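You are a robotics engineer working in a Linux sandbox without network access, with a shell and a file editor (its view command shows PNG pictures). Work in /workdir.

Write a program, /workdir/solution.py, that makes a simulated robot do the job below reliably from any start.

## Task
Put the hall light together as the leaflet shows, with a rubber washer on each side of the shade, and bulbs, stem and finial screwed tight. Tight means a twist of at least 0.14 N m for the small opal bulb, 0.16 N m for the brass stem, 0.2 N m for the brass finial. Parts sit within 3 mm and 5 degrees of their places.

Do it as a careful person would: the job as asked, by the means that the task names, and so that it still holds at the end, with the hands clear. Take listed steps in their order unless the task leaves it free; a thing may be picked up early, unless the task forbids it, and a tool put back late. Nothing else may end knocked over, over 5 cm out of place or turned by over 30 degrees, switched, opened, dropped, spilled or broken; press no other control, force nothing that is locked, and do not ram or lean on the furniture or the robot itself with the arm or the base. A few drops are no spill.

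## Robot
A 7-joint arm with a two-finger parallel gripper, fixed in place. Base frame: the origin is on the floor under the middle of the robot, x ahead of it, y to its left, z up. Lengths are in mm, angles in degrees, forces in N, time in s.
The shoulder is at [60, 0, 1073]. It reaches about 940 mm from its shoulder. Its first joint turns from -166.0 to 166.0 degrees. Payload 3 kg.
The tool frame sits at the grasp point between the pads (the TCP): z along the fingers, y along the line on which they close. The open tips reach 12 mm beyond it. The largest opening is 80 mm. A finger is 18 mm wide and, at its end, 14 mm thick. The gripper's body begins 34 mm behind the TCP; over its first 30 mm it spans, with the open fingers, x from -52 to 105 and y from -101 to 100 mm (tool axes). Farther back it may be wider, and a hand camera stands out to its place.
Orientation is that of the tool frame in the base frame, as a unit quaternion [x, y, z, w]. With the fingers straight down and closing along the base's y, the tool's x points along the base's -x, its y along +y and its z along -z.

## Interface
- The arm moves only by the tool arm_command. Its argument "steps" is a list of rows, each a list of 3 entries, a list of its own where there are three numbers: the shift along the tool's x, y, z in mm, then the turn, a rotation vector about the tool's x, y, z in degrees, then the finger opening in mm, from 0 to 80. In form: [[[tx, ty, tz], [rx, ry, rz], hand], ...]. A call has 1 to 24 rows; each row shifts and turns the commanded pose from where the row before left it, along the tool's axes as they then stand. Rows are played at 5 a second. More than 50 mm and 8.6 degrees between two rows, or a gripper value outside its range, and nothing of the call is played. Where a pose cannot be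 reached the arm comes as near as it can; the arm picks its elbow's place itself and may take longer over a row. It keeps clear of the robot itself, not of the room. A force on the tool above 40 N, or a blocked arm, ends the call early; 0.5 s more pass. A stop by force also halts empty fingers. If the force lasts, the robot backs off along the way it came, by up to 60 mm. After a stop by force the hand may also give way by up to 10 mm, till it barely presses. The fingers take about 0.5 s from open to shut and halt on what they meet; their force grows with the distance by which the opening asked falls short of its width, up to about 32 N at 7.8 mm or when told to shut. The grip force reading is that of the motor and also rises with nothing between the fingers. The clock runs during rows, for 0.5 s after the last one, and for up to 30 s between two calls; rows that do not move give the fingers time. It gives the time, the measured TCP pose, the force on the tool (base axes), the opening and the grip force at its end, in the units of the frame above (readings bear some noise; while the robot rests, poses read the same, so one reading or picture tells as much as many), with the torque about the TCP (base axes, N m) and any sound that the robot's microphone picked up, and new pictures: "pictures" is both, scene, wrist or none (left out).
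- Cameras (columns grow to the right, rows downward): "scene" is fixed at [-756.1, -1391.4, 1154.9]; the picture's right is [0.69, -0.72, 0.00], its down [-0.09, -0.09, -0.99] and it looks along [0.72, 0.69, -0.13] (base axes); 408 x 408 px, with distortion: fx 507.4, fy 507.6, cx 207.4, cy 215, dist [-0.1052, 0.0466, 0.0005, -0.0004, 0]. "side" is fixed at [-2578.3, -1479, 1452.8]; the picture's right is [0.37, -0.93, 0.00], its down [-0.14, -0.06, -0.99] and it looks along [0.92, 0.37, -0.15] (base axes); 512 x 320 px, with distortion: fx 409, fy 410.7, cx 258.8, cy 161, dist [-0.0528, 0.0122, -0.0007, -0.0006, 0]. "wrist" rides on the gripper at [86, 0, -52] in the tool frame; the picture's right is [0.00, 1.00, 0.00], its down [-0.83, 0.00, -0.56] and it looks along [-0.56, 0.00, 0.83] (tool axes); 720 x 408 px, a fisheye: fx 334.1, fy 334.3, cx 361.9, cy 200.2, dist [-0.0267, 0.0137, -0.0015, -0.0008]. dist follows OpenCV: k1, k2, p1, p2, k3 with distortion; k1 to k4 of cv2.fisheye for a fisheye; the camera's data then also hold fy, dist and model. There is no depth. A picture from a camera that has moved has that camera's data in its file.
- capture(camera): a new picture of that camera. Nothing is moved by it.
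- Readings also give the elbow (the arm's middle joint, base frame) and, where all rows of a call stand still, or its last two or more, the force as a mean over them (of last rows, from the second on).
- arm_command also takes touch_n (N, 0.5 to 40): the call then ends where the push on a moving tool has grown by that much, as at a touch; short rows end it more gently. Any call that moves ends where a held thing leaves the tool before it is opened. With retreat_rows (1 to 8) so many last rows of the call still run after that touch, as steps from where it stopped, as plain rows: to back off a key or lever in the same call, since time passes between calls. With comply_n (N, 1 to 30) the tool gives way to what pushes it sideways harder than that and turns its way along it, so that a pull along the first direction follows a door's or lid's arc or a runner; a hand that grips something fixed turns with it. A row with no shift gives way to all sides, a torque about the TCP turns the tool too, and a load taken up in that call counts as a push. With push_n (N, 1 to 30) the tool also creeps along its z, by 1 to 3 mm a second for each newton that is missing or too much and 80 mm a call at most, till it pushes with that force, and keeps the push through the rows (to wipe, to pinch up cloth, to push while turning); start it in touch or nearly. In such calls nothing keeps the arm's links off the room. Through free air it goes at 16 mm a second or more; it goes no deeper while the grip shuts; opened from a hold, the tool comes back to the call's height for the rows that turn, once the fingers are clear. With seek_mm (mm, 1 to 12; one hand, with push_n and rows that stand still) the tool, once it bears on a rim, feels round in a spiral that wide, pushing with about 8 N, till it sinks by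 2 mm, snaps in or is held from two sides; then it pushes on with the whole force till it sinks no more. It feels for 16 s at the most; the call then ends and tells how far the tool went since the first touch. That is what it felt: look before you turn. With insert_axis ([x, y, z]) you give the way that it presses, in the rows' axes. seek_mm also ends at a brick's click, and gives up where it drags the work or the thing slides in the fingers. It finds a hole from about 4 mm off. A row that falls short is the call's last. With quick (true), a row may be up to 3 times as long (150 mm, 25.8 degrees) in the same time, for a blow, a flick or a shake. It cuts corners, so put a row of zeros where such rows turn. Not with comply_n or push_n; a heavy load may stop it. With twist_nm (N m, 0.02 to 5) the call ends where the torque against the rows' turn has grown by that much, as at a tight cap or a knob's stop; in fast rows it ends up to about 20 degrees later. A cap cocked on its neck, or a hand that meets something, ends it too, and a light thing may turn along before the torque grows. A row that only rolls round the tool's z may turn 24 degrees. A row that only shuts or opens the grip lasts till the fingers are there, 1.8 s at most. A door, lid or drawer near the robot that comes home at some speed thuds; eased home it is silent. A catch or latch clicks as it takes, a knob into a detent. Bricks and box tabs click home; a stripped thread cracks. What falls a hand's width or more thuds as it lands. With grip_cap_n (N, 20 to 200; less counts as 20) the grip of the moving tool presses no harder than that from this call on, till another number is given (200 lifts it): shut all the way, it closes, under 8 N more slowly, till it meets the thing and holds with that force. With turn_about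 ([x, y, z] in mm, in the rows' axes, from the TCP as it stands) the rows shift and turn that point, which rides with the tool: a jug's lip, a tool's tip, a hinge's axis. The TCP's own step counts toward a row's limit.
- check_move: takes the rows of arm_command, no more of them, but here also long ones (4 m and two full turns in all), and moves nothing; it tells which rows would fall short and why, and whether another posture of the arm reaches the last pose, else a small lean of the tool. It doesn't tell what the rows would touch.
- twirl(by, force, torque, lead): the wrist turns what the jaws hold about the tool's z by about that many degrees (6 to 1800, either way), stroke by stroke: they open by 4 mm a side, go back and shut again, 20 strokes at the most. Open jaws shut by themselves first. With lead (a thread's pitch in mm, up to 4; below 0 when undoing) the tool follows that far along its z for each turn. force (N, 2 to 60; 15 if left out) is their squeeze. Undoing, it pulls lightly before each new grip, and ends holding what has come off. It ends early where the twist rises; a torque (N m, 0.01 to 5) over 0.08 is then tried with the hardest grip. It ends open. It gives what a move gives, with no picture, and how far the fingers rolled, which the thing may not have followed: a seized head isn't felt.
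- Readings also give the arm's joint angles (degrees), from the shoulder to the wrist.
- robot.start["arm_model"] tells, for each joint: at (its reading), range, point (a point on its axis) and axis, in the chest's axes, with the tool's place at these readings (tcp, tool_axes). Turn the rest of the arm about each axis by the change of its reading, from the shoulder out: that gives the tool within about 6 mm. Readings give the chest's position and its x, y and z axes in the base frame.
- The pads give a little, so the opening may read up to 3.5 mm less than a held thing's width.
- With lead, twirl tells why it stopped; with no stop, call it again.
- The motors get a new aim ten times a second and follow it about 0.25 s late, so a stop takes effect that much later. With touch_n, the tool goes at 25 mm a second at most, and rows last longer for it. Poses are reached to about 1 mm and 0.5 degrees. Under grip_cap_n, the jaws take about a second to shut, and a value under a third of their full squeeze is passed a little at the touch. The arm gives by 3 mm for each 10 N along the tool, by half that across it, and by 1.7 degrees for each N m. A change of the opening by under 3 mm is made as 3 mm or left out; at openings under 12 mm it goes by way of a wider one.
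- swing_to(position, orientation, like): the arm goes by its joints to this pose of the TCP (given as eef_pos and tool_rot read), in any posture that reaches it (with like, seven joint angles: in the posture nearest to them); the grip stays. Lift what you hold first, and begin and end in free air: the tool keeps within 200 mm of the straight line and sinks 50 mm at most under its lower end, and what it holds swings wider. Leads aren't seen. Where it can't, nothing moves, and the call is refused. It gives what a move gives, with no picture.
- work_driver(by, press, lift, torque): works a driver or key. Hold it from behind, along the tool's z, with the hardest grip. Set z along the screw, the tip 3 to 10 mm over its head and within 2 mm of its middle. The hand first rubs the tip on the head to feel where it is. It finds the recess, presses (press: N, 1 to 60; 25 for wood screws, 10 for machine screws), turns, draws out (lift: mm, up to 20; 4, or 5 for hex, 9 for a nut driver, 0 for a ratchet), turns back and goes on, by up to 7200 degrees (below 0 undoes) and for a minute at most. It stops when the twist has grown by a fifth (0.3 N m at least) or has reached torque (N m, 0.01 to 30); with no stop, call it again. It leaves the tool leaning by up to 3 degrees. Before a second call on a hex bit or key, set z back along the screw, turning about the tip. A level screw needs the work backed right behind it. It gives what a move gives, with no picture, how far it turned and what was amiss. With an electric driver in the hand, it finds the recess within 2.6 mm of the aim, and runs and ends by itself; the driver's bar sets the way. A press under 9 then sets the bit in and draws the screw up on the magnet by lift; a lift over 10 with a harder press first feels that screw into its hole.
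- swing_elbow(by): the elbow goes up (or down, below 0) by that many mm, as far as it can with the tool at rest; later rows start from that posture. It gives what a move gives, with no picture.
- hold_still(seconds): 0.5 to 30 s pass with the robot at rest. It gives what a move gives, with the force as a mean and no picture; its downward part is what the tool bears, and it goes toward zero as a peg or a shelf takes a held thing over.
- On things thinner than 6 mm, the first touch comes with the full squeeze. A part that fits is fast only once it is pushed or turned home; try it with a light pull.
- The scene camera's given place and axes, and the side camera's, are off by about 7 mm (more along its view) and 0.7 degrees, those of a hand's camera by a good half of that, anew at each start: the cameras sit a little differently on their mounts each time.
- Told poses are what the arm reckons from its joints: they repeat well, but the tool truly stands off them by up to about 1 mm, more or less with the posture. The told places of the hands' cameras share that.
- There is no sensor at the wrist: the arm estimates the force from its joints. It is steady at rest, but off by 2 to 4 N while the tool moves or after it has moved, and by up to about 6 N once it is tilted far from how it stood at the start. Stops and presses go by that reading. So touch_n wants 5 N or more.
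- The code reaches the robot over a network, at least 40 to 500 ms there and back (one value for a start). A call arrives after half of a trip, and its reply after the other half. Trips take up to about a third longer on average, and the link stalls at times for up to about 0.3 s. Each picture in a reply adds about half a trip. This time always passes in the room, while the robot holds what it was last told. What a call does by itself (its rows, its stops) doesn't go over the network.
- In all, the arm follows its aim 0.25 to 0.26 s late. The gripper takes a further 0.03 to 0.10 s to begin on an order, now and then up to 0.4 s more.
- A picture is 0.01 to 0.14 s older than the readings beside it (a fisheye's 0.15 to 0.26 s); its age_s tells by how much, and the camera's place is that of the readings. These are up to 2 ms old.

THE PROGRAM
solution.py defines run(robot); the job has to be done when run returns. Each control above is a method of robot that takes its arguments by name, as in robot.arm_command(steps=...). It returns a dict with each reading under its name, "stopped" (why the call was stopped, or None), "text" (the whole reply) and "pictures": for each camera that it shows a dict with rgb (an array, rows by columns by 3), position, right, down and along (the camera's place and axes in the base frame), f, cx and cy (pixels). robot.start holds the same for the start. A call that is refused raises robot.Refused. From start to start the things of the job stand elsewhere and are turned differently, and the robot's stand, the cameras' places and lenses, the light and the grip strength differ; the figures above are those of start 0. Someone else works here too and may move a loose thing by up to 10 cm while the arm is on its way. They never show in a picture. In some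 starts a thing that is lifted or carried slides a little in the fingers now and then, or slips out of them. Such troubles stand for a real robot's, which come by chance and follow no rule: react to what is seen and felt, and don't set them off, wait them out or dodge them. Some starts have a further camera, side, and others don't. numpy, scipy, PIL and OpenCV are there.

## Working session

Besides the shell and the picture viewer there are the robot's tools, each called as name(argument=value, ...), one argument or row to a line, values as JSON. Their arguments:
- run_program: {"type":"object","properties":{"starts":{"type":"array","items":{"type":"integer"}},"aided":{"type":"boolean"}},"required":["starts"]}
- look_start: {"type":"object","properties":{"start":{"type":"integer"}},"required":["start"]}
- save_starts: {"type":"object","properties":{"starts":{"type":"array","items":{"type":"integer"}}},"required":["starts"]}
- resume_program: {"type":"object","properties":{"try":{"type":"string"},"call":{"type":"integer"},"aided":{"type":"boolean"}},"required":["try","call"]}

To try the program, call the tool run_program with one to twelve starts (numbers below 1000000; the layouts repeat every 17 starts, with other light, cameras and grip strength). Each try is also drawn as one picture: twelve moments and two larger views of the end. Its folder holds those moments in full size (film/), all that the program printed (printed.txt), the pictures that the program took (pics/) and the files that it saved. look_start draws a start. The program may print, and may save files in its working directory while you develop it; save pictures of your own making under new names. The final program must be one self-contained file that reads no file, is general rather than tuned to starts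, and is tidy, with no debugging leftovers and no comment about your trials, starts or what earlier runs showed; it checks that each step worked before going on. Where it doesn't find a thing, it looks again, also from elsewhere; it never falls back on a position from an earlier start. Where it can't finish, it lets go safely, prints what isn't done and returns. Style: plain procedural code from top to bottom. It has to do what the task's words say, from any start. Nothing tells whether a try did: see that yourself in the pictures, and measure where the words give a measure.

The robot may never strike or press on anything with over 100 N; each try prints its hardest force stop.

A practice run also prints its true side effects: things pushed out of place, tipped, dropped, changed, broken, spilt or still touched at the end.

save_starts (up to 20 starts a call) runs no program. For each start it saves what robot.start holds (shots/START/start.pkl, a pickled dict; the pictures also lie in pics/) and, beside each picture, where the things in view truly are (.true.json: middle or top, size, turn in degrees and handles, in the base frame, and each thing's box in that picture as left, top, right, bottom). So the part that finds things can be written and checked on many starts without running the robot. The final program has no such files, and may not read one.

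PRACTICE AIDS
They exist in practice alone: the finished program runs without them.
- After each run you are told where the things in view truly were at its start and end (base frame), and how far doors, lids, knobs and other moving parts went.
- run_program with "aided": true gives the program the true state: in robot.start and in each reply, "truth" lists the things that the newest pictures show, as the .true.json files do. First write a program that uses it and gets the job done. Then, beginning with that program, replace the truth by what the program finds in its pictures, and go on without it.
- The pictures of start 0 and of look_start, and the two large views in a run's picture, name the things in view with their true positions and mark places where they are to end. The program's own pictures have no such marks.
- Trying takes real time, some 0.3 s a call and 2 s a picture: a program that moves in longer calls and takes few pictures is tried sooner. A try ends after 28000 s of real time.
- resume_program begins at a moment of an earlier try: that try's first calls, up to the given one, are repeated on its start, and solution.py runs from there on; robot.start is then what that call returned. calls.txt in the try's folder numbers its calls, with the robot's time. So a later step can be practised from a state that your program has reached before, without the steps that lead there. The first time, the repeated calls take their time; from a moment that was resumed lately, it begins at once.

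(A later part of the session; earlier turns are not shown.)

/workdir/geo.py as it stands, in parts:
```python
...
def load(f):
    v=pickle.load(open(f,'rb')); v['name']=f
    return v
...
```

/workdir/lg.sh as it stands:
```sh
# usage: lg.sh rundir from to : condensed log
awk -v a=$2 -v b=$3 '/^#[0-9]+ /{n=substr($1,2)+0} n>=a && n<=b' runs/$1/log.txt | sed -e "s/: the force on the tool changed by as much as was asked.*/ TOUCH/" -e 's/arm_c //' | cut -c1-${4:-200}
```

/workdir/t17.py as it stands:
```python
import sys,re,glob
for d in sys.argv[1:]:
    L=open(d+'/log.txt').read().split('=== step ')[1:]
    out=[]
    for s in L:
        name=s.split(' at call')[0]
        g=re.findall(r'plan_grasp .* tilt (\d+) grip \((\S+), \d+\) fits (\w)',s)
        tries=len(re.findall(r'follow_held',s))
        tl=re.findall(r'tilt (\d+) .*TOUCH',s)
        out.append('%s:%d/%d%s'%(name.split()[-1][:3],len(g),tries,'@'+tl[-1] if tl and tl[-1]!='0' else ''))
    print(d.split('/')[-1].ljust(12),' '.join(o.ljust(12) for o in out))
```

```bash
cd /workdir && python3 t17.py runs/030_* 2>&1 | cut -c1-220; grep -n ">>>" runs/030_start214/log.txt; sh lg.sh 030_start214 25 105 200
```

```text
030_start200 bul:1/1      bul:1/1      ste:2/5      was:1/1      sha:1/1      was:1/1      dis:1/1      fin:1/1     
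030_start201 bul:1/1      bul:1/1      ste:2/5      was:1/1      sha:1/1      was:1/1      dis:1/1      fin:1/1     
030_start208 bul:1/1      bul:1/1      ste:1/26     was:1/4      sha:1/1      was:1/1      dis:1/1      fin:1/1     
030_start209 bul:2/1      bul:1/1      ste:1/2      was:1/1      sha:1/1      was:1/1      dis:1/1      fin:1/1     
030_start211 bul:2/1      bul:1/1      ste:1/10     was:1/1      sha:1/1      was:1/1      dis:1/1      fin:1/1     
030_start212 bul:1/1      bul:1/1      ste:1/2      was:1/1      sha:1/1      was:1/1      dis:1/1      fin:1/1     
030_start213 bul:1/1      bul:1/1      ste:1/3      was:1/1      sha:1/1      was:1/1      dis:1/1      fin:1/1     
030_start214 bul:2/17     bul:0/0     
030_start215 bul:1/1      bul:1/1      ste:1/2      was:1/1      sha:1/1      was:1/4      dis:1/2      fin:1/2     
030_start216 bul:1/1      bul:2/1      ste:1/2      was:1/1      sha:1/1      was:1/1      dis:1/1      fin:1/1     
030_start217 bul:1/1      bul:1/1      ste:2/2      was:1/1      sha:1/1      was:1/1      dis:1/1      fin:1/1     
030_start218 bul:1/1      bul:1/1      ste:2/2      was:1/1      sha:1/1      was:1/1      dis:1/1      fin:1/2     
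179:>>> left bulb: the bulb has slipped in the fingers
243:>>> left bulb: done
288:>>> right bulb: the bulb is nowhere to be seen
377:>>> right bulb: the bulb is nowhere to be seen
465:>>> right bulb: the bulb is nowhere to be seen
557:>>> right bulb: the bulb is nowhere to be seen
558:>>> Stopped: the right bulb could not be fitted. Not done: right bulb, stem, lower washer, shade, upper washer, trim disc, finial.
#25 48s 14 h 80.0 [500.6, 536.4, 1021.4] tilt 0 F [-0.5, 0.3, -0.4] op 80.0 J [26, 32, 31, 86, -17, 67, -30] 
#26 picture 
#27 51s 11 h 80.0 [500.2, 296.3, 1021.7] tilt 0 F [-1.1, -1.4, -0.8] op 80.0 J [5, 0, 29, 126, 0, 54, -56] 
#28 picture 
    find_parts shade [569.8  39.8 811.8] t1
    find_parts bulb [382.2 455.8 773.6] t79; bulb [413.7 646.6 773.9] t78
    find_parts stem [371.2 355.1 762.6] t83
    find_parts disc [610.3 594.7 764.5] t1
    find_parts finial [593.6 650.2 769.2] t2
    find_parts washer [510.5 509.8 761.1] t2; washer [510.6 579.7 761.1] t3
=== step left bulb at call 28 real 54
#29 60s 11 h 80.0 [371.8, 446.7, 846.2] tilt 0 F [-0.3, -0.6, -0.1] op 80.0 J [25, 24, 29, 128, -21, 33, -17] 
#30 picture 
#31 66s 20 h 80.0 [368.7, 442.9, 846.3] tilt 0 F [0.3, -0.5, -1.3] op 80.0 J [5, 31, 49, 127, -40, 38, -120] 
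#32 picture 
    find_parts bulb [382.4 454.9 773.3] t79
    plan_grasp [371.6 443.  777.3] tilt 19 grip (56, 58) fits True
#33 81s 24 h 58.0 [371.3, 442.9, 821.5] tilt 19 F [-1.0, -2.0, -1.2] op 58.0 J [48, 23, 3, 133, -56, 13, 51] 
#34 picture 
#35 86s 16 8 h 58.0 [372.7, 442.7, 777.0] tilt 19 F [-0.6, -1.9, -1.0] op 58.0 J [53, 30, -3, 129, -64, 9, 60] 
    lower False 
#36 87s 2 h 0.0 [372.7, 442.7, 777.2] tilt 19 F [-0.8, -1.9, -0.9] op 45.9 J [53, 30, -3, 129, -64, 9, 60] 
    pick local mid [0.5 0.  0.7] ax [ 50.9   1.5 -26.3] bulb [383.1 454.3 773.4] t79
#37 91s 16 h 0.0 [540.7, 365.9, 859.8] tilt 63 F [-1.5, -2.2, 1.2] op 42.6 J [46, 59, 6, 65, -40, 111, -33] 
#38 picture 
    sight_held slide 0.0 ax [ 50.9   1.5 -26.3] q 0.00
    follow_held local mid [0.5 0.  0.7] ax [ 50.9   1.5 -26.3] bulb [540.8 364.9 843.8] t0
    fit_pan [540.2 319.4 751.6] yaw -0.3 q 0.95
#39 94s 7 6 h 0.0 [540.0, 365.1, 843.8] tilt 63 F [0.3, -2.1, 1.2] op 42.6 J [46, 61, 6, 64, -40, 110, -32] 
    lower False foot [ 0.  44.4 36.3]
#40 96s 7 6 h 0.0 [540.5, 365.6, 837.4] tilt 63 F [-0.9, -0.2, 0.1] op 42.4 J [46, 62, 6, 64, -40, 110, -32] ['stopped in row 6 TOUCH
    lower True foot [ 0.5 44.9 29.9]
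#41 98s 5 h 0.0 [540.6, 365.4, 847.7] tilt 63 F [-1.0, -0.5, 0.3] op 42.4 J [46, 60, 6, 64, -40, 110, -32] 
#42 picture 
    sight_held slide 0.0 ax [ 50.9   1.5 -26.3] q 0.01
    follow_held local mid [0.5 0.  0.7] ax [ 50.9   1.5 -26.3] bulb [540.7 364.4 831.7] t0
#43 100s 3 6 h 0.0 [540.6, 365.5, 844.7] tilt 63 F [-1.3, -0.9, 1.0] op 42.4 J [46, 61, 6, 64, -40, 110, -32] 
    lower False foot [ 0.6 44.8 37.2]
#44 102s 8 6 h 0.0 [539.8, 366.1, 826.7] tilt 63 F [-1.2, -1.4, 4.7] op 42.0 J [46, 63, 6, 63, -40, 109, -32] 
    lower False foot [-0.2 45.4 19.2]
#45 105s 7 h 0.0 [540.0, 366.1, 846.3] tilt 63 F [-0.9, -2.7, 0.6] op 42.0 J [46, 60, 6, 64, -40, 110, -32] 
#46 picture 
    sight_held slide 0.0 ax [ 50.9   1.5 -26.3] q 0.02
    follow_held local mid [0.5 0.  0.7] ax [ 50.9   1.5 -26.3] bulb [540.1 365.1 830.3] t0
#47 106s 2 6 h 0.0 [540.1, 364.2, 844.8] tilt 63 F [-0.3, -2.3, 0.4] op 42.0 J [46, 60, 6, 65, -40, 110, -32] 
    lower False foot [ 0.1 43.7 37.3]
#48 109s 8 6 h 0.0 [540.5, 363.4, 826.3] tilt 63 F [0.1, -0.8, 1.4] op 42.0 J [46, 62, 6, 64, -40, 109, -32] 
    lower False foot [ 0.5 42.7 18.8]
#49 111s 7 h 0.0 [540.6, 363.5, 847.3] tilt 63 F [-0.5, -1.2, -0.3] op 42.0 J [46, 60, 6, 65, -40, 110, -32] 
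#50 picture 
    sight_held slide 0.0 ax [ 50.9   1.5 -26.3] q 0.02
    follow_held local mid [0.5 0.  0.7] ax [ 50.9   1.5 -26.3] bulb [540.6 362.6 831.3] t0
#51 113s 3 6 h 0.0 [540.3, 367.1, 844.2] tilt 63 F [-0.9, -1.0, 1.1] op 42.0 J [46, 61, 6, 64, -40, 110, -32] 
    lower False foot [ 0.3 46.4 36.7]
#52 115s 8 6 h 0.0 [540.3, 367.0, 826.9] tilt 63 F [-0.6, -0.5, 5.2] op 42.0 J [46, 63, 6, 62, -40, 109, -32] 
    lower False foot [ 0.3 46.3 19.4]
#53 118s 7 h 0.0 [540.5, 367.0, 846.9] tilt 63 F [-1.7, -0.2, 0.8] op 42.0 J [46, 61, 6, 64, -40, 110, -32] 
#54 picture 
    sight_held slide 0.0 ax [ 50.9   1.5 -26.3] q 0.02
    follow_held local mid [0.5 0.  0.7] ax [ 50.9   1.5 -26.3] bulb [540.6 366.  830.9] t0
#55 119s 2 6 h 0.0 [539.2, 365.2, 844.9] tilt 63 F [-2.2, -1.3, 1.5] op 42.0 J [46, 60, 6, 65, -40, 110, -32] 
    lower False foot [-0.8 44.7 37.4]
#56 122s 8 6 h 0.0 [538.1, 364.7, 826.3] tilt 63 F [-2.3, -3.0, 2.0] op 41.9 J [46, 62, 6, 64, -40, 109, -31] 
    lower False foot [-1.9 44.1 18.8]
#57 124s 7 h 0.0 [538.3, 364.9, 846.9] tilt 63 F [-1.5, -1.9, -0.4] op 41.9 J [46, 60, 6, 65, -40, 110, -32] 
#58 picture 
    sight_held slide 0.0 ax [ 50.9   1.5 -26.3] q 0.02
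    follow_held local mid [0.5 0.  0.7] ax [ 50.9   1.5 -26.3] bulb [538.3 364.  830.9] t0
#59 126s 3 6 h 0.0 [541.5, 364.0, 844.8] tilt 63 F [-3.0, -2.2, 0.2] op 41.9 J [46, 60, 6, 64, -40, 110, -32] 
    lower False foot [ 1.5 43.3 37.3]
#60 128s 8 6 h 0.0 [542.0, 364.9, 826.6] tilt 63 F [-1.2, -1.9, 0.6] op 41.9 J [46, 63, 5, 63, -40, 109, -32] 
    lower False foot [ 1.9 44.3 19.1]
#61 130s 7 h 0.0 [542.4, 364.9, 846.7] tilt 63 F [-1.0, -1.6, -0.6] op 41.9 J [46, 61, 5, 64, -40, 110, -33] 
#62 picture 
    sight_held slide 0.0 ax [ 50.9   1.5 -26.3] q 0.02
    follow_held local mid [0.5 0.  0.7] ax [ 50.9   1.5 -26.3] bulb [542.5 363.9 830.7] t0
#63 132s 3 6 h 0.0 [538.4, 367.1, 844.1] tilt 63 F [-1.3, -2.0, 0.5] op 41.9 J [47, 61, 6, 64, -40, 110, -32] 
    lower False foot [-1.6 46.4 36.6]
#64 135s 8 6 h 0.0 [539.5, 366.6, 826.7] tilt 63 F [-1.5, -0.9, 4.0] op 41.9 J [47, 63, 5, 63, -39, 109, -32] 
    lower False foot [-0.5 45.9 19.2]
#65 137s 7 h 0.0 [539.3, 366.0, 847.0] tilt 63 F [-1.7, -1.8, 1.7] op 41.9 J [47, 60, 5, 64, -39, 110, -32] 
#66 picture 
    sight_held slide 0.0 ax [ 50.9   1.5 -26.3] q 0.02
    follow_held local mid [0.5 0.  0.7] ax [ 50.9   1.5 -26.3] bulb [539.4 365.  831. ] t0
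#67 139s 2 6 h 0.0 [541.8, 366.4, 844.7] tilt 63 F [-1.3, -1.9, 2.4] op 41.9 J [47, 61, 5, 64, -40, 110, -33] 
    lower False foot [ 1.8 45.7 37.2]
#68 141s 8 6 h 0.0 [542.0, 367.1, 826.7] tilt 63 F [-2.3, -0.9, 3.4] op 41.9 J [47, 63, 5, 62, -39, 109, -32] 
    lower False foot [ 2.  46.4 19.2]
#69 144s 7 h 0.0 [541.9, 366.8, 846.9] tilt 63 F [-1.7, -2.0, 0.6] op 41.9 J [47, 61, 5, 63, -39, 110, -33] 
#70 picture 
    sight_held slide 0.0 ax [ 50.9   1.5 -26.3] q 0.02
    follow_held local mid [0.5 0.  0.7] ax [ 50.9   1.5 -26.3] bulb [541.9 365.9 830.9] t0
#71 146s 3 6 h 0.0 [541.0, 361.7, 844.5] tilt 63 F [-1.0, -1.9, 0.4] op 41.9 J [46, 60, 5, 65, -39, 109, -32] 
    lower False foot [ 1.  41.2 37. ]
#72 148s 8 6 h 0.0 [539.3, 362.9, 826.4] tilt 63 F [0.0, -1.8, 1.9] op 41.9 J [46, 62, 5, 64, -39, 108, -32] 
    lower False foot [-0.8 42.3 18.9]
#73 150s 7 h 0.0 [539.9, 363.2, 846.4] tilt 63 F [0.0, -0.9, -1.6] op 41.9 J [46, 60, 5, 65, -39, 109, -32] 
#74 picture 
    sight_held slide 0.0 ax [ 50.9   1.5 -26.3] q 0.02
    follow_held local mid [0.5 0.  0.7] ax [ 50.9   1.5 -26.3] bulb [539.9 362.3 830.4] t0
#75 152s 3 6 h 0.0 [540.4, 368.7, 844.6] tilt 63 F [-0.3, -1.9, -0.7] op 41.9 J [47, 61, 5, 63, -39, 110, -33] 
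    lower False foot [ 0.4 48.  37.1]
#76 154s 8 6 h 0.0 [540.4, 368.9, 826.9] tilt 63 F [-0.7, -1.3, 2.1] op 41.9 J [47, 64, 5, 62, -39, 109, -32] 
    lower False foot [ 0.4 48.2 19.4]
#77 157s 7 h 0.0 [540.0, 368.7, 846.4] tilt 63 F [-1.0, -0.5, -0.3] op 41.9 J [47, 61, 5, 63, -39, 110, -33] 
#78 picture 
    sight_held slide 0.0 ax [ 50.9   1.5 -26.3] q 0.02
    follow_held local mid [0.5 0.  0.7] ax [ 50.9   1.5 -26.3] bulb [540.1 367.7 830.4] t0
#79 159s 3 6 h 0.0 [539.3, 363.3, 845.4] tilt 63 F [-0.8, -0.7, 0.8] op 41.9 J [47, 60, 5, 65, -39, 109, -32] 
    lower False foot [-0.7 42.8 37.9]
#80 161s 8 6 h 0.0 [538.4, 362.8, 826.0] tilt 63 F [-0.7, -1.7, 3.1] op 41.9 J [47, 62, 5, 65, -39, 108, -32] 
    lower False foot [-1.7 42.2 18.5]
#81 164s 7 h 0.0 [538.6, 362.6, 846.7] tilt 63 F [-0.1, -1.7, 0.2] op 41.9 J [47, 60, 5, 66, -39, 109, -32] 
#82 picture 
    sight_held slide 0.0 ax [ 50.9   1.5 -26.3] q 0.02
    follow_held local mid [0.5 0.  0.7] ax [ 50.9   1.5 -26.3] bulb [538.7 361.6 830.7] t0
#83 165s 3 6 h 0.0 [541.6, 363.5, 844.7] tilt 63 F [-0.1, -1.0, 1.1] op 41.9 J [47, 60, 5, 65, -39, 109, -33] 
    lower False foot [ 1.6 42.8 37.2]
#84 168s 8 6 h 0.0 [542.5, 363.3, 826.2] tilt 63 F [0.8, -1.2, 4.2] op 41.9 J [47, 63, 5, 63, -39, 108, -32] 
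    lower False foot [ 2.5 42.6 18.7]
#85 170s 7 h 0.0 [542.1, 363.3, 847.0] tilt 63 F [0.9, -1.0, 1.2] op 41.9 J [47, 60, 5, 65, -39, 109, -33] 
#86 picture 
    sight_held slide 0.0 ax [ 50.9   1.5 -26.3] q 0.03
    follow_held local mid [0.5 0.  0.7] ax [ 50.9   1.5 -26.3] bulb [542.1 362.4 831. ] t0
#87 172s 3 6 h 0.0 [538.5, 367.6, 844.6] tilt 63 F [0.2, 0.0, 1.2] op 41.9 J [47, 61, 5, 64, -39, 110, -32] 
    lower False foot [-1.5 47.  37.1]
#88 174s 8 6 h 0.0 [539.8, 368.5, 826.8] tilt 63 F [-0.8, -1.0, 4.4] op 41.9 J [47, 63, 5, 62, -39, 109, -32] 
    lower False foot [-0.2 47.8 19.3]
#89 177s 7 h 0.0 [539.9, 368.8, 846.3] tilt 63 F [-0.2, -2.3, 0.7] op 41.9 J [47, 61, 5, 63, -39, 110, -33] 
#90 picture 
    sight_held slide 0.0 ax [ 50.9   1.5 -26.3] q 0.02
    follow_held local mid [0.5 0.  0.7] ax [ 50.9   1.5 -26.3] bulb [540.  367.8 830.3] t0
#91 178s 2 6 h 0.0 [541.1, 368.1, 843.9] tilt 63 F [-0.6, -1.2, 0.9] op 41.8 J [47, 61, 5, 63, -39, 110, -33] 
    lower False foot [ 1.1 47.4 36.4]
#92 181s 7 6 h 0.0 [542.3, 368.5, 826.7] tilt 63 F [-2.3, -2.1, 1.4] op 41.8 J [47, 64, 4, 62, -39, 109, -32] 
    lower False foot [ 2.2 47.9 19.2]
#93 183s 7 h 0.0 [542.0, 368.1, 847.2] tilt 63 F [-1.9, -2.1, -0.6] op 41.8 J [47, 61, 4, 63, -39, 110, -33] 
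#94 picture 
    sight_held slide 0.0 ax [ 50.9   1.5 -26.3] q 0.02
    follow_held local mid [0.5 0.  0.7] ax [ 50.9   1.5 -26.3] bulb [542.1 367.1 831.2] t0
#95 185s 3 6 h 0.0 [537.6, 365.6, 844.3] tilt 63 F [-0.8, -0.5, 0.2] op 41.8 J [47, 60, 5, 65, -39, 109, -32] 
    lower False foot [-2.4 45.1 36.8]
#96 187s 8 6 h 0.0 [537.1, 365.4, 826.3] tilt 63 F [-2.1, -1.5, 1.4] op 41.8 J [47, 62, 5, 64, -39, 108, -32] 
    lower False foot [-2.9 44.7 18.8]
#97 189s 7 h 0.0 [537.0, 365.6, 847.8] tilt 63 F [-1.2, -1.7, 0.5] op 41.8 J [47, 60, 5, 65, -39, 109, -32] 
#98 picture 
    sight_held slide 0.0 ax [ 50.9   1.5 -26.3] q 0.02
    follow_held local mid [0.5 0.  0.7] ax [ 50.9   1.5 -26.3] bulb [537.  364.7 831.8] t0
#99 191s 5 6 h 0.0 [543.6, 365.2, 845.8] tilt 63 F [-2.8, -1.6, 0.8] op 0.0 J [47, 61, 4, 63, -39, 110, -33] ['stopped in row 4: the held thing left the tool; the commanded pose is now the measured on
    lower True foot [ 3.6 44.7 38.3]
#100 193s 4 h 0.0 [544.0, 365.3, 852.3] tilt 63 F [-2.7, -1.5, 0.3] op 0.0 J [47, 60, 4, 64, -39, 110, -33] 
#101 picture 
>>> left bulb: the bulb has slipped in the fingers
#102 195s 2 h 58.0 [544.0, 365.3, 852.2] tilt 63 F [-2.7, -1.6, 0.3] op 57.5 J [47, 60, 4, 64, -39, 110, -33] 
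#103 196s 3 h 58.0 [543.8, 365.0, 897.2] tilt 63 F [0.4, -1.3, -0.1] op 57.5 J [47, 56, 4, 66, -39, 112, -35] 
#104 200s 13 h 80.0 [540.4, 367.9, 891.5] tilt 0 F [-1.3, -0.4, -0.4] op 79.5 J [18, 25, 20, 115, -12, 42, -47] 
#105 picture 
```

View /workdir/runs/030_start214/film.png

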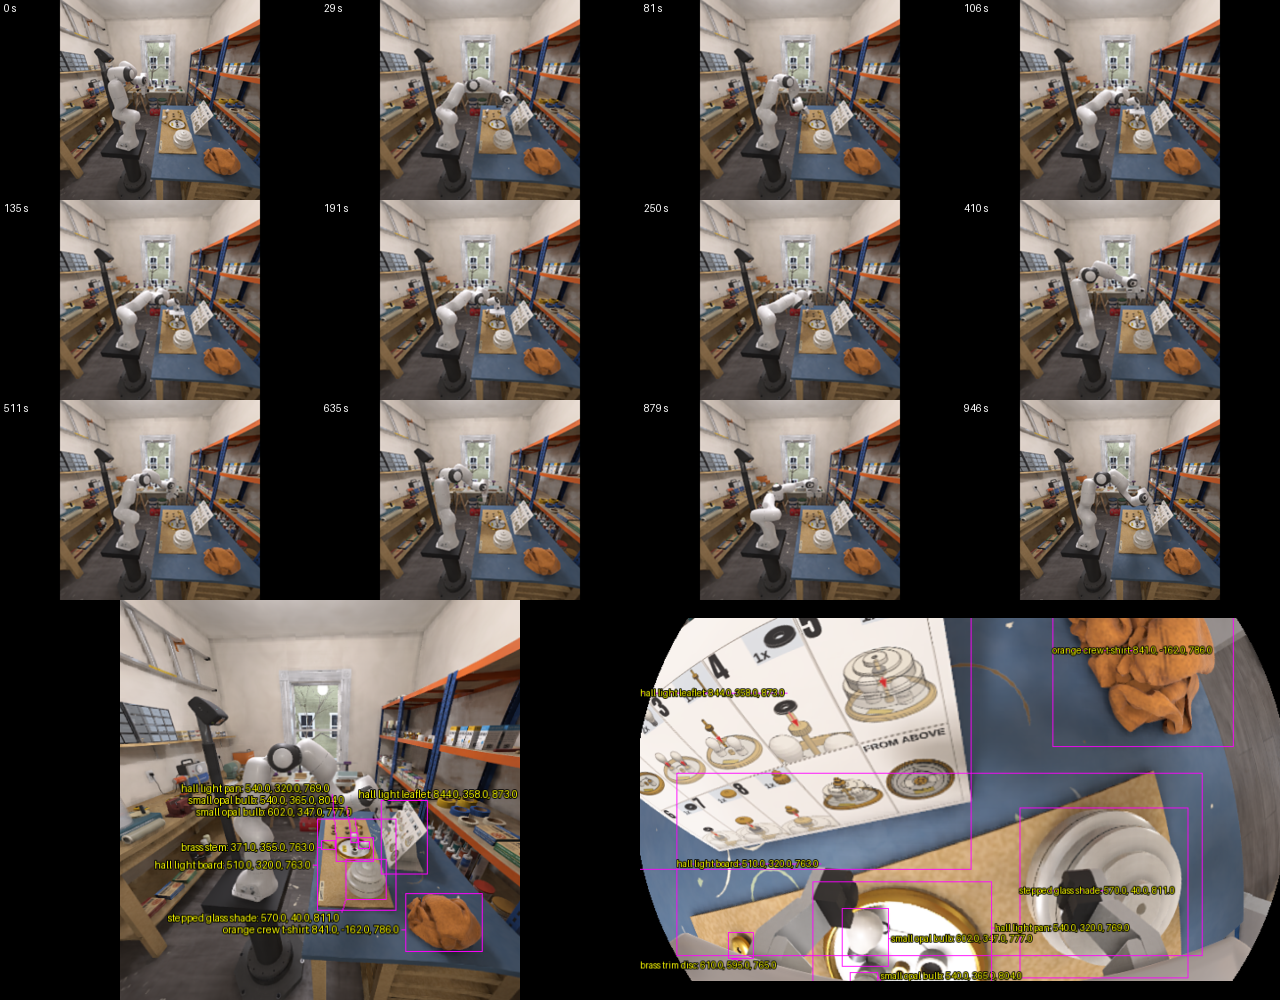

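```bash
cd /workdir && cat dev.py t27.py t18.py; python3 - <<'E'
import pickle,cv2,numpy as np
ims=[pickle.load(open(f'runs/030_start214/p{n:03d}.pkl','rb'))['rgb'] for n in (34,38,101,105)]
cv2.imwrite('v/a.png',np.vstack([np.hstack(ims[:2]),np.hstack(ims[2:])])[...,::-1])
E
```

```text
import glob,pickle,sys,time
exec(''.join(open(f).read() for f in sorted(glob.glob('/workdir/src/[1-8]*.py'))))
np.set_printoptions(suppress=True,precision=2,linewidth=170)
def loadv(f,opening=None):
    p=pickle.load(open(f,'rb')); v=make_view(p,p['tcp'],p['R'],p.get('opening',80) if opening is None else opening); v['name']=f; v['truth']=p.get('truth'); return v
def draw(v,items,scale=2,crop=None):
    im=cv2.resize(v['rgb'].clip(0,255).astype(np.uint8),None,fx=scale,fy=scale,interpolation=cv2.INTER_CUBIC)
    m=cv2.resize(v['clear'],None,fx=scale,fy=scale).astype(np.uint8); im[cv2.morphologyEx(m,cv2.MORPH_GRADIENT,np.ones((2,2)))>0]=(0,255,255)
    allp=[]
    for it in items:
        P=outline(it[0],it[1],v)[0] if isinstance(it[0],str) else it
        uv=(project(v,P)+.5)*scale-.5; allp.append(uv)
        for u in uv: cv2.circle(im,(int(round(u[0])),int(round(u[1]))),1,(255,0,0),-1)
    if crop:
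        c=np.vstack(allp); c=((c.min(0)+c.max(0))/2).astype(int); im=cv2.getRectSubPix(im,crop,(float(c[0]),float(c[1])))
    return im
def save(ims,cols,out='/workdir/v/a.png'):
    h=max(i.shape[0] for i in ims); w=max(i.shape[1] for i in ims); M=np.zeros(((len(ims)+cols-1)//cols*h,cols*w,3),np.uint8)
    for k,i in enumerate(ims): M[k//cols*h:k//cols*h+i.shape[0],k%cols*w:k%cols*w+i.shape[1]]=i
    cv2.imwrite(out,M[:,:,::-1])
from types import SimpleNamespace as NS
def layout(s,n=5):
    d=glob.glob('/workdir/runs/0[12][90]_start%d'%s)[-1]; d=[x for x in glob.glob('/workdir/runs/*_start%d'%s) if x.split('/')[-1][:3] in('019','020')][0]
    c=pickle.load(open(d+'/cal.pkl','rb')); job.mount=c['mount']; job.pan=job.board=c['pan']; job.pan_yaw=c['yaw']; job.board_axes=turn(c['yaw']*UP)
    job.robot=NS(start=pickle.load(open('/workdir/shots/%d/start.pkl'%s,'rb')))
    return [loadv(f) for f in sorted(glob.glob(d+'/p*.pkl'))[-n:]]
def loads(f):
    """load a picture together with the job's state at that time"""
    p=pickle.load(open(f,'rb')); vars(job).update(p['state']); job.tcp,job.rot,job.opening=p['tcp'],p['R'],p['opening']
    return loadv(f)
def tru(v,kind): return [(t['centre'],t['tilt']) for t in v['truth'] if t['name'].endswith(kind)]
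from dev import *
d=sys.argv[1]; ims=[]
for n in sys.argv[2:]:
    v=loads('runs/%s/p%03d.pkl'%(d,int(n)))
    ims.append(draw(v,[(job.held.kind,in_room(hand_now(),job.held.local))],2,(400,330)))
save(ims,3)
import sys,re
for a in sys.argv[1:]:
    d,k=a.split(':'); s=open('runs/'+d+'/log.txt').read().split('=== step ')[int(k)+1]
    print('==',a); last=None; call=0; tries=[]
    for l in s.split('\n'):
        l=re.sub(r' +',' ',l.strip()).replace('[ ','[')
        m=re.match(r'#(\d+)',l)
        if m: call=m[1]
        if l.startswith('plan_grasp'): print(l[l.index('tilt'):])
        if l.startswith(('pick','follow_held')):
            loc=l[l.index('mid'):l.index('ax')+l[l.index('ax'):].index(']')+1]
            if loc!=last or not tries:
                if tries: print('   ',' '.join(tries)); tries=[]
                print(' #'+call,l[:4],loc,l[l.find(' t',l.index('ax')):]); last=loc
        if l.startswith('lower') and 'foot' in l:
            f=[float(x) for x in re.findall(r'-?[\d.]+',l)]
            if 'True' in l or f[2]<prev-5: tries.append('%s(%.1f,%.1f,%.0f)'%(l[6],*f))
            prev=f[2] if 'False' in l else -99
        elif l.startswith('lower'): prev=-99
        if l.startswith('>>>'): print('   ',' '.join(tries),l); tries=[]
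```

View /workdir/v/a.png

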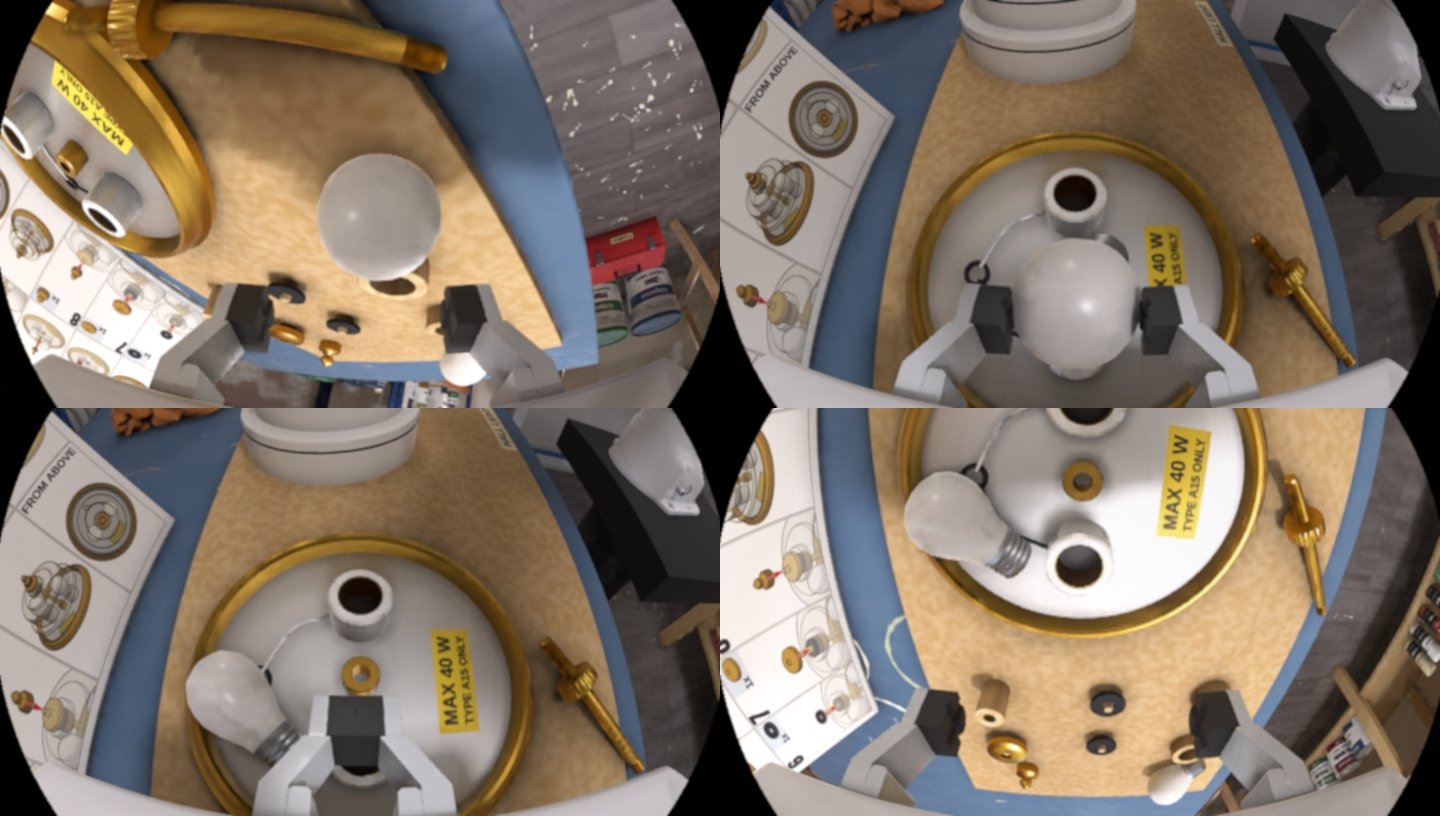

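```bash
cd /workdir && python3 t18.py 030_start208:2 030_start211:2 030_start200:2 030_start201:2 030_start208:3 030_start215:5 | cut -c1-900; grep -n "=== step" runs/030_start208/log.txt runs/030_start211/log.txt
```

```text
== 030_start208:2
tilt 25 grip (102, 41) fits True
 #88 pick mid [0.5 0. 3.3] ax [-49.1 0. -29.6]  t84
 #91 foll mid [0.5 0. 3.3] ax [-49.1 0. -29.6]  t0
 #93 foll mid [0.5 0. 3.3] ax [-49.1 0. -29.6]  t0
    T(-0.7,-0.8,23) T(0.7,0.1,23) T(1.2,-1.0,23) T(-1.2,1.9,23) T(-0.9,-1.0,23) T(1.6,1.3,23) T(-1.4,-0.3,23) T(0.6,1.2,23) T(2.3,-2.0,22) T(-1.7,1.9,23) T(0.2,-2.4,23) T(3.7,-1.0,22) T(-2.3,-0.0,23) T(-0.8,3.2,23) T(-2.5,-2.2,23) T(2.5,2.2,22) T(1.2,-3.9,22) T(4.2,-3.1,22) T(-3.6,2.3,22) T(-0.9,3.9,22) T(-1.2,-3.8,22) T(3.6,-0.3,22) T(-3.2,-0.6,22) T(1.2,2.5,22) T(1.0,-0.5,14) >>> stem: done
== 030_start211:2
tilt 25 grip (126, 24) fits True
 #111 pick mid [23. 0. 18.1] ax [-51.6 0. -24.9]  t89
 #113 foll mid [23. 0. 18.1] ax [-51.6 0. -24.9]  t0
 #115 foll mid [23. 0. 18.1] ax [-51.6 0. -24.9]  t0
    T(-0.2,0.1,22) T(1.0,-1.0,22) T(2.0,-1.9,22) T(-1.6,1.1,22) T(0.3,-2.1,22) T(2.0,1.7,22) T(-1.1,-0.5,22) T(0.2,1.7,22) T(0.3,0.6,14) >>> stem: done
== 030_start200:2
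tilt 5 grip (45, 24) fits False
 #92 pick mid [-57.4 0. 7.8] ax [-57.3 -0. -0.7]  t84
tilt 35 grip (102, 41) fits True
    T(-184.3,34.5,5)
 #104 pick mid [0.2 0. 2. ] ax [-43.5 0. -37.3]  t84
 #106 foll mid [0.2 0. 2. ] ax [-43.5 0. -37.3]  t0
 #108 foll mid [0.2 0. 2. ] ax [-43.5 0. -37.3]  t0
    T(0.2,-0.1,22) T(-0.5,0.1,22) T(0.4,-1.9,22) T(-1.3,2.2,14) >>> stem: done
== 030_start201:2
tilt 10 grip (102, 41) fits False
 #87 pick mid [0.3 0. 9. ] ax [-57.1 0. 4.3]  t94
tilt 40 grip (102, 41) fits True
    T(212.4,174.3,5)
 #99 pick mid [-0.7 0. 3. ] ax [-39.8 0. -41.2]  t84
 #101 foll mid [-0.7 0. 3. ] ax [-39.8 0. -41.2]  t0
 #103 foll mid [-0.7 0. 3. ] ax [-39.8 0. -41.2]  t0
    T(0.2,-1.0,22) T(-0.3,-0.4,22) T(-1.0,-1.1,22) T(0.8,1.6,14) >>> stem: done
== 030_start208:3
tilt 0 grip (2, 43) fits True
 #212 pick mid [-0.7 0. 6. ] ax [0.2 0. -57.3]  t0
 #214 foll mid [-0.7 0. 6. ] ax [0.2 0. -57.3]  t0
    T(-0.1,0.4,149) T(-0.2,0.1,149) T(0.8,-1.4,150) T(-0.6,1.6,116) >>> lower washer: done
== 030_start215:5
tilt 25 grip (2, 43) fits True
 #147 pick mid [-0.2 0. 6.4] ax [-24.2 0. -52. ]  t0
 #149 foll mid [-0.2 0. 6.4] ax [-24.2 0. -52. ]  t0
    T(0.1,0.7,136) T(0.6,-0.2,150) T(-0.2,-1.8,151) T(1.0,1.7,133) >>> upper washer: done
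runs/030_start208/log.txt:35:=== step left bulb at call 26 real 50
runs/030_start208/log.txt:76:=== step right bulb at call 52 real 249
runs/030_start208/log.txt:118:=== step stem at call 79 real 440
runs/030_start208/log.txt:355:=== step lower washer at call 203 real 796
runs/030_start208/log.txt:411:=== step shade at call 234 real 874
runs/030_start208/log.txt:445:=== step upper washer at call 255 real 940
runs/030_start208/log.txt:478:=== step trim disc at call 275 real 994
runs/030_start208/log.txt:510:=== step finial at call 294 real 1049
runs/030_start211/log.txt:35:=== step left bulb at call 26 real 59
runs/030_start211/log.txt:113:=== step right bulb at call 76 real 292
runs/030_start211/log.txt:155:=== step stem at call 103 real 466
runs/030_start211/log.txt:262:=== step lower washer at call 161 real 713
runs/030_start211/log.txt:295:=== step shade at call 181 real 757
runs/030_start211/log.txt:327:=== step upper washer at call 200 real 809
runs/030_start211/log.txt:359:=== step trim disc at call 219 real 856
runs/030_start211/log.txt:393:=== step finial at call 240 real 911
```

```bash
cd /workdir && sh lg.sh 030_start208 86 112 170; grep -c . runs/030_start208/log.txt; grep sight_held runs/030_start208/log.txt | sed -n 3,32p | tr '\n' ';' | sed 's/  */ /g;s/sight_held//g'; python3 t27.py 030_start208 91 93 97 141 181 189
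```

```text
#86 picture 
#87 345s 16 8 h 41.0 [445.1, 350.9, 769.0] tilt 25 F [-0.5, 0.0, -1.2] op 40.9 J [53, 30, -10, 130, 82, 24, 52] 
    lower False 
#88 346s 2 h 0.0 [445.3, 350.9, 769.1] tilt 25 F [0.0, 0.0, -0.9] op 28.7 J [53, 30, -10, 130, 82, 24, 52] 
    pick local mid [0.5 0.  3.3] ax [-49.1   0.  -29.6] stem [441.8 383.4 763.2] t84
#89 352s 24 h 0.0 [513.8, 256.2, 927.6] tilt 48 F [0.3, -0.1, -0.7] op 28.7 J [29, 18, -14, 121, 52, 72, -81] 
#90 355s 12 h 0.0 [542.9, 216.4, 956.5] tilt 59 F [0.1, -1.1, -3.4] op 28.7 J [18, 24, -12, 109, 50, 91, -144] 
#91 picture 
    sight_held slide 0.2 ax [-49.    0.8 -29.7] q 0.63
    follow_held local mid [0.5 0.  3.3] ax [-49.1   0.  -29.6] stem [541.1 218.2 923.3] t0
#92 357s 6 h 0.0 [542.4, 216.4, 896.1] tilt 59 F [-0.2, -0.9, -0.1] op 28.7 J [18, 30, -10, 109, 51, 87, -149] 
#93 picture 
    sight_held slide 0.7 ax [-49.    0.8 -29.7] q 0.70
    follow_held local mid [0.5 0.  3.3] ax [-49.1   0.  -29.6] stem [540.8 218.3 862.9] t0
    fit_pan [540.6 218.  752.2] yaw -0.4 q 0.93
#94 359s 6 6 h 0.0 [542.7, 216.3, 882.3] tilt 59 F [0.7, -0.8, -1.7] op 28.7 J [17, 32, -10, 109, 51, 86, -150] 
    lower False foot [ 0.5  0.1 26. ]
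#95 361s 7 6 h 0.0 [541.6, 215.6, 879.4] tilt 59 F [1.6, -1.3, -0.8] op 28.7 J [19, 32, -12, 109, 52, 86, -150] ['stopped in row 4 TOUCH
    lower True foot [-0.7 -0.8 23. ]
#96 362s 4 h 0.0 [541.8, 215.8, 885.1] tilt 59 F [0.4, 0.0, -0.9] op 28.7 J [19, 32, -12, 109, 52, 87, -150] 
#97 picture 
    sight_held slide 0.4 ax [-49.    0.8 -29.7] q 0.62
    follow_held local mid [0.5 0.  3.3] ax [-49.1   0.  -29.6] stem [540.2 217.7 851.9] t0
#98 363s 3 6 h 0.0 [541.8, 215.9, 881.2] tilt 59 F [0.5, -0.5, 0.0] op 28.7 J [19, 32, -11, 109, 52, 87, -150] 
    lower False foot [-0.3 -0.2 24.9]
#99 365s 7 6 h 0.0 [542.8, 216.4, 879.5] tilt 59 F [0.2, -2.0, 1.1] op 28.7 J [18, 32, -11, 109, 52, 86, -150] ['stopped in row 4 TOUCH
    lower True foot [ 0.7  0.1 23.1]
#100 366s 4 h 0.0 [542.5, 216.6, 885.4] tilt 59 F [-0.1, -1.2, -2.1] op 28.7 J [18, 32, -11, 109, 52, 87, -150] 
#101 picture 
    sight_held slide 0.6 ax [-49.    0.7 -29.7] q 0.57
    follow_held local mid [0.5 0.  3.3] ax [-49.1   0.  -29.6] stem [540.9 218.6 852.2] t0
#102 367s 3 6 h 0.0 [543.4, 214.3, 881.3] tilt 59 F [1.0, -1.5, -0.5] op 28.7 J [18, 32, -11, 109, 52, 87, -150] 
    lower False foot [ 1.2 -1.9 25. ]
#103 369s 7 6 h 0.0 [542.9, 214.9, 879.4] tilt 59 F [0.8, -1.9, 1.9] op 28.7 J [18, 32, -11, 109, 52, 86, -150] ['stopped in row 4 TOUCH
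    lower True foot [ 1.2 -1.  23.1]
#104 370s 4 h 0.0 [543.0, 215.2, 885.6] tilt 59 F [0.7, -0.3, -1.6] op 28.7 J [18, 32, -11, 109, 52, 87, -150] 
#105 picture 
    sight_held slide 0.5 ax [-49.    0.7 -29.6] q 0.66
    follow_held local mid [0.5 0.  3.3] ax [-49.1   0.  -29.6] stem [541.6 217.2 852.4] t0
#106 372s 4 6 h 0.0 [540.7, 216.8, 881.3] tilt 59 F [0.8, 0.4, -1.5] op 28.7 J [18, 32, -11, 109, 52, 86, -150] 
    lower False foot [-1.7  0.5 25. ]
#107 373s 7 6 h 0.0 [541.1, 218.3, 879.5] tilt 59 F [-0.2, -0.7, -1.0] op 28.7 J [18, 32, -11, 109, 52, 86, -150] ['stopped in row 3 TOUCH
    lower True foot [-1.2  1.9 23.1]
#108 374s 4 h 0.0 [540.8, 218.1, 885.6] tilt 59 F [-0.9, 0.8, -1.0] op 28.7 J [18, 32, -11, 109, 51, 86, -149] 
#109 picture 
    sight_held slide 0.4 ax [-49.    0.7 -29.7] q 0.54
    follow_held local mid [0.5 0.  3.3] ax [-49.1   0.  -29.6] stem [539.1 220.  852.4] t0
#110 376s 4 6 h 0.0 [542.7, 213.7, 881.1] tilt 59 F [-0.2, -0.3, -1.7] op 28.7 J [18, 32, -11, 109, 51, 86, -150] 
    lower False foot [ 0.4 -2.4 24.8]
#111 377s 7 6 h 0.0 [541.4, 215.4, 879.4] tilt 59 F [0.2, 0.0, -0.1] op 28.7 J [18, 32, -10, 109, 51, 86, -150] ['stopped in row 4 TOUCH
    lower True foot [-0.9 -1.  23. ]
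#112 379s 4 h 0.0 [541.2, 215.5, 885.1] tilt 59 F [-0.4, -0.5, -1.4] op 28.7 J [18, 32, -10, 109, 51, 86, -149] 
561
  slide 0.2 ax [-49. 0.8 -29.7] q 0.63;  slide 0.7 ax [-49. 0.8 -29.7] q 0.70;  slide 0.4 ax [-49. 0.8 -29.7] q 0.62;  slide 0.6 ax [-49. 0.7 -29.7] q 0.57;  slide 0.5 ax [-49. 0.7 -29.6] q 0.66;  slide 0.4 ax [-49. 0.7 -29.7] q 0.54;  slide 0.3 ax [-49. 0.8 -29.7] q 0.42;  slide 0.6 ax [-49. 0.4 -29.7] q 0.78;  slide 0.1 ax [-49. 0.6 -29.7] q 0.51;  slide 0.4 ax [-49. 0.5 -29.7] q 0.62;  slide 0.7 ax [-49. 0.5 -29.7] q 0.58;  slide 0.6 ax [-49. 0.3 -29.7] q 0.77;  slide 0.7 ax [-49. 0.5 -29.7] q 0.61;  slide 1.0 ax [-49. 0.2 -29.7] q 0.78;  slide 0.9 ax [-49. 0.3 -29.7] q 0.77;  slide 0.8 ax [-49. 0.4 -29.7] q 0.61;  slide 1.1 ax [-49. 0.3 -29.7] q 0.64;  slide 0.9 ax [-49. 0.2 -29.6] q 0.75;  slide -0.8 ax [-49. 0.2 -29.6] q 0.55;  slide 0.6 ax [-49. 0.2 -29.7] q 0.46;  slide 1.2 ax [-49. -0. -29.6] q 0.72;  slide -0.8 ax [-49. -0.1 -29.6] q 0.71;  slide -0.6 ax [-49. -0.1 -29.7] q 0.51;  slide -0.6 ax [-49. -0.1 -29.6] q 0.57;  slide -0.5 ax [-49. -0.1 -29.7] q 0.51;  slide -0.6 ax [-49. -0.1 -29.6] q 0.61;  slide 0.1 ax [ -1.2 -1.4 -57.3] q 0.75;  slide -0.4 ax [ 0.1 2.1 -57.3] q 0.80;  slide 0.1 ax [ 1.5 3.6 -57.2] q 0.70;  slide 0.2 ax [ 4.4 1.5 -57.1] q 0.85;
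```

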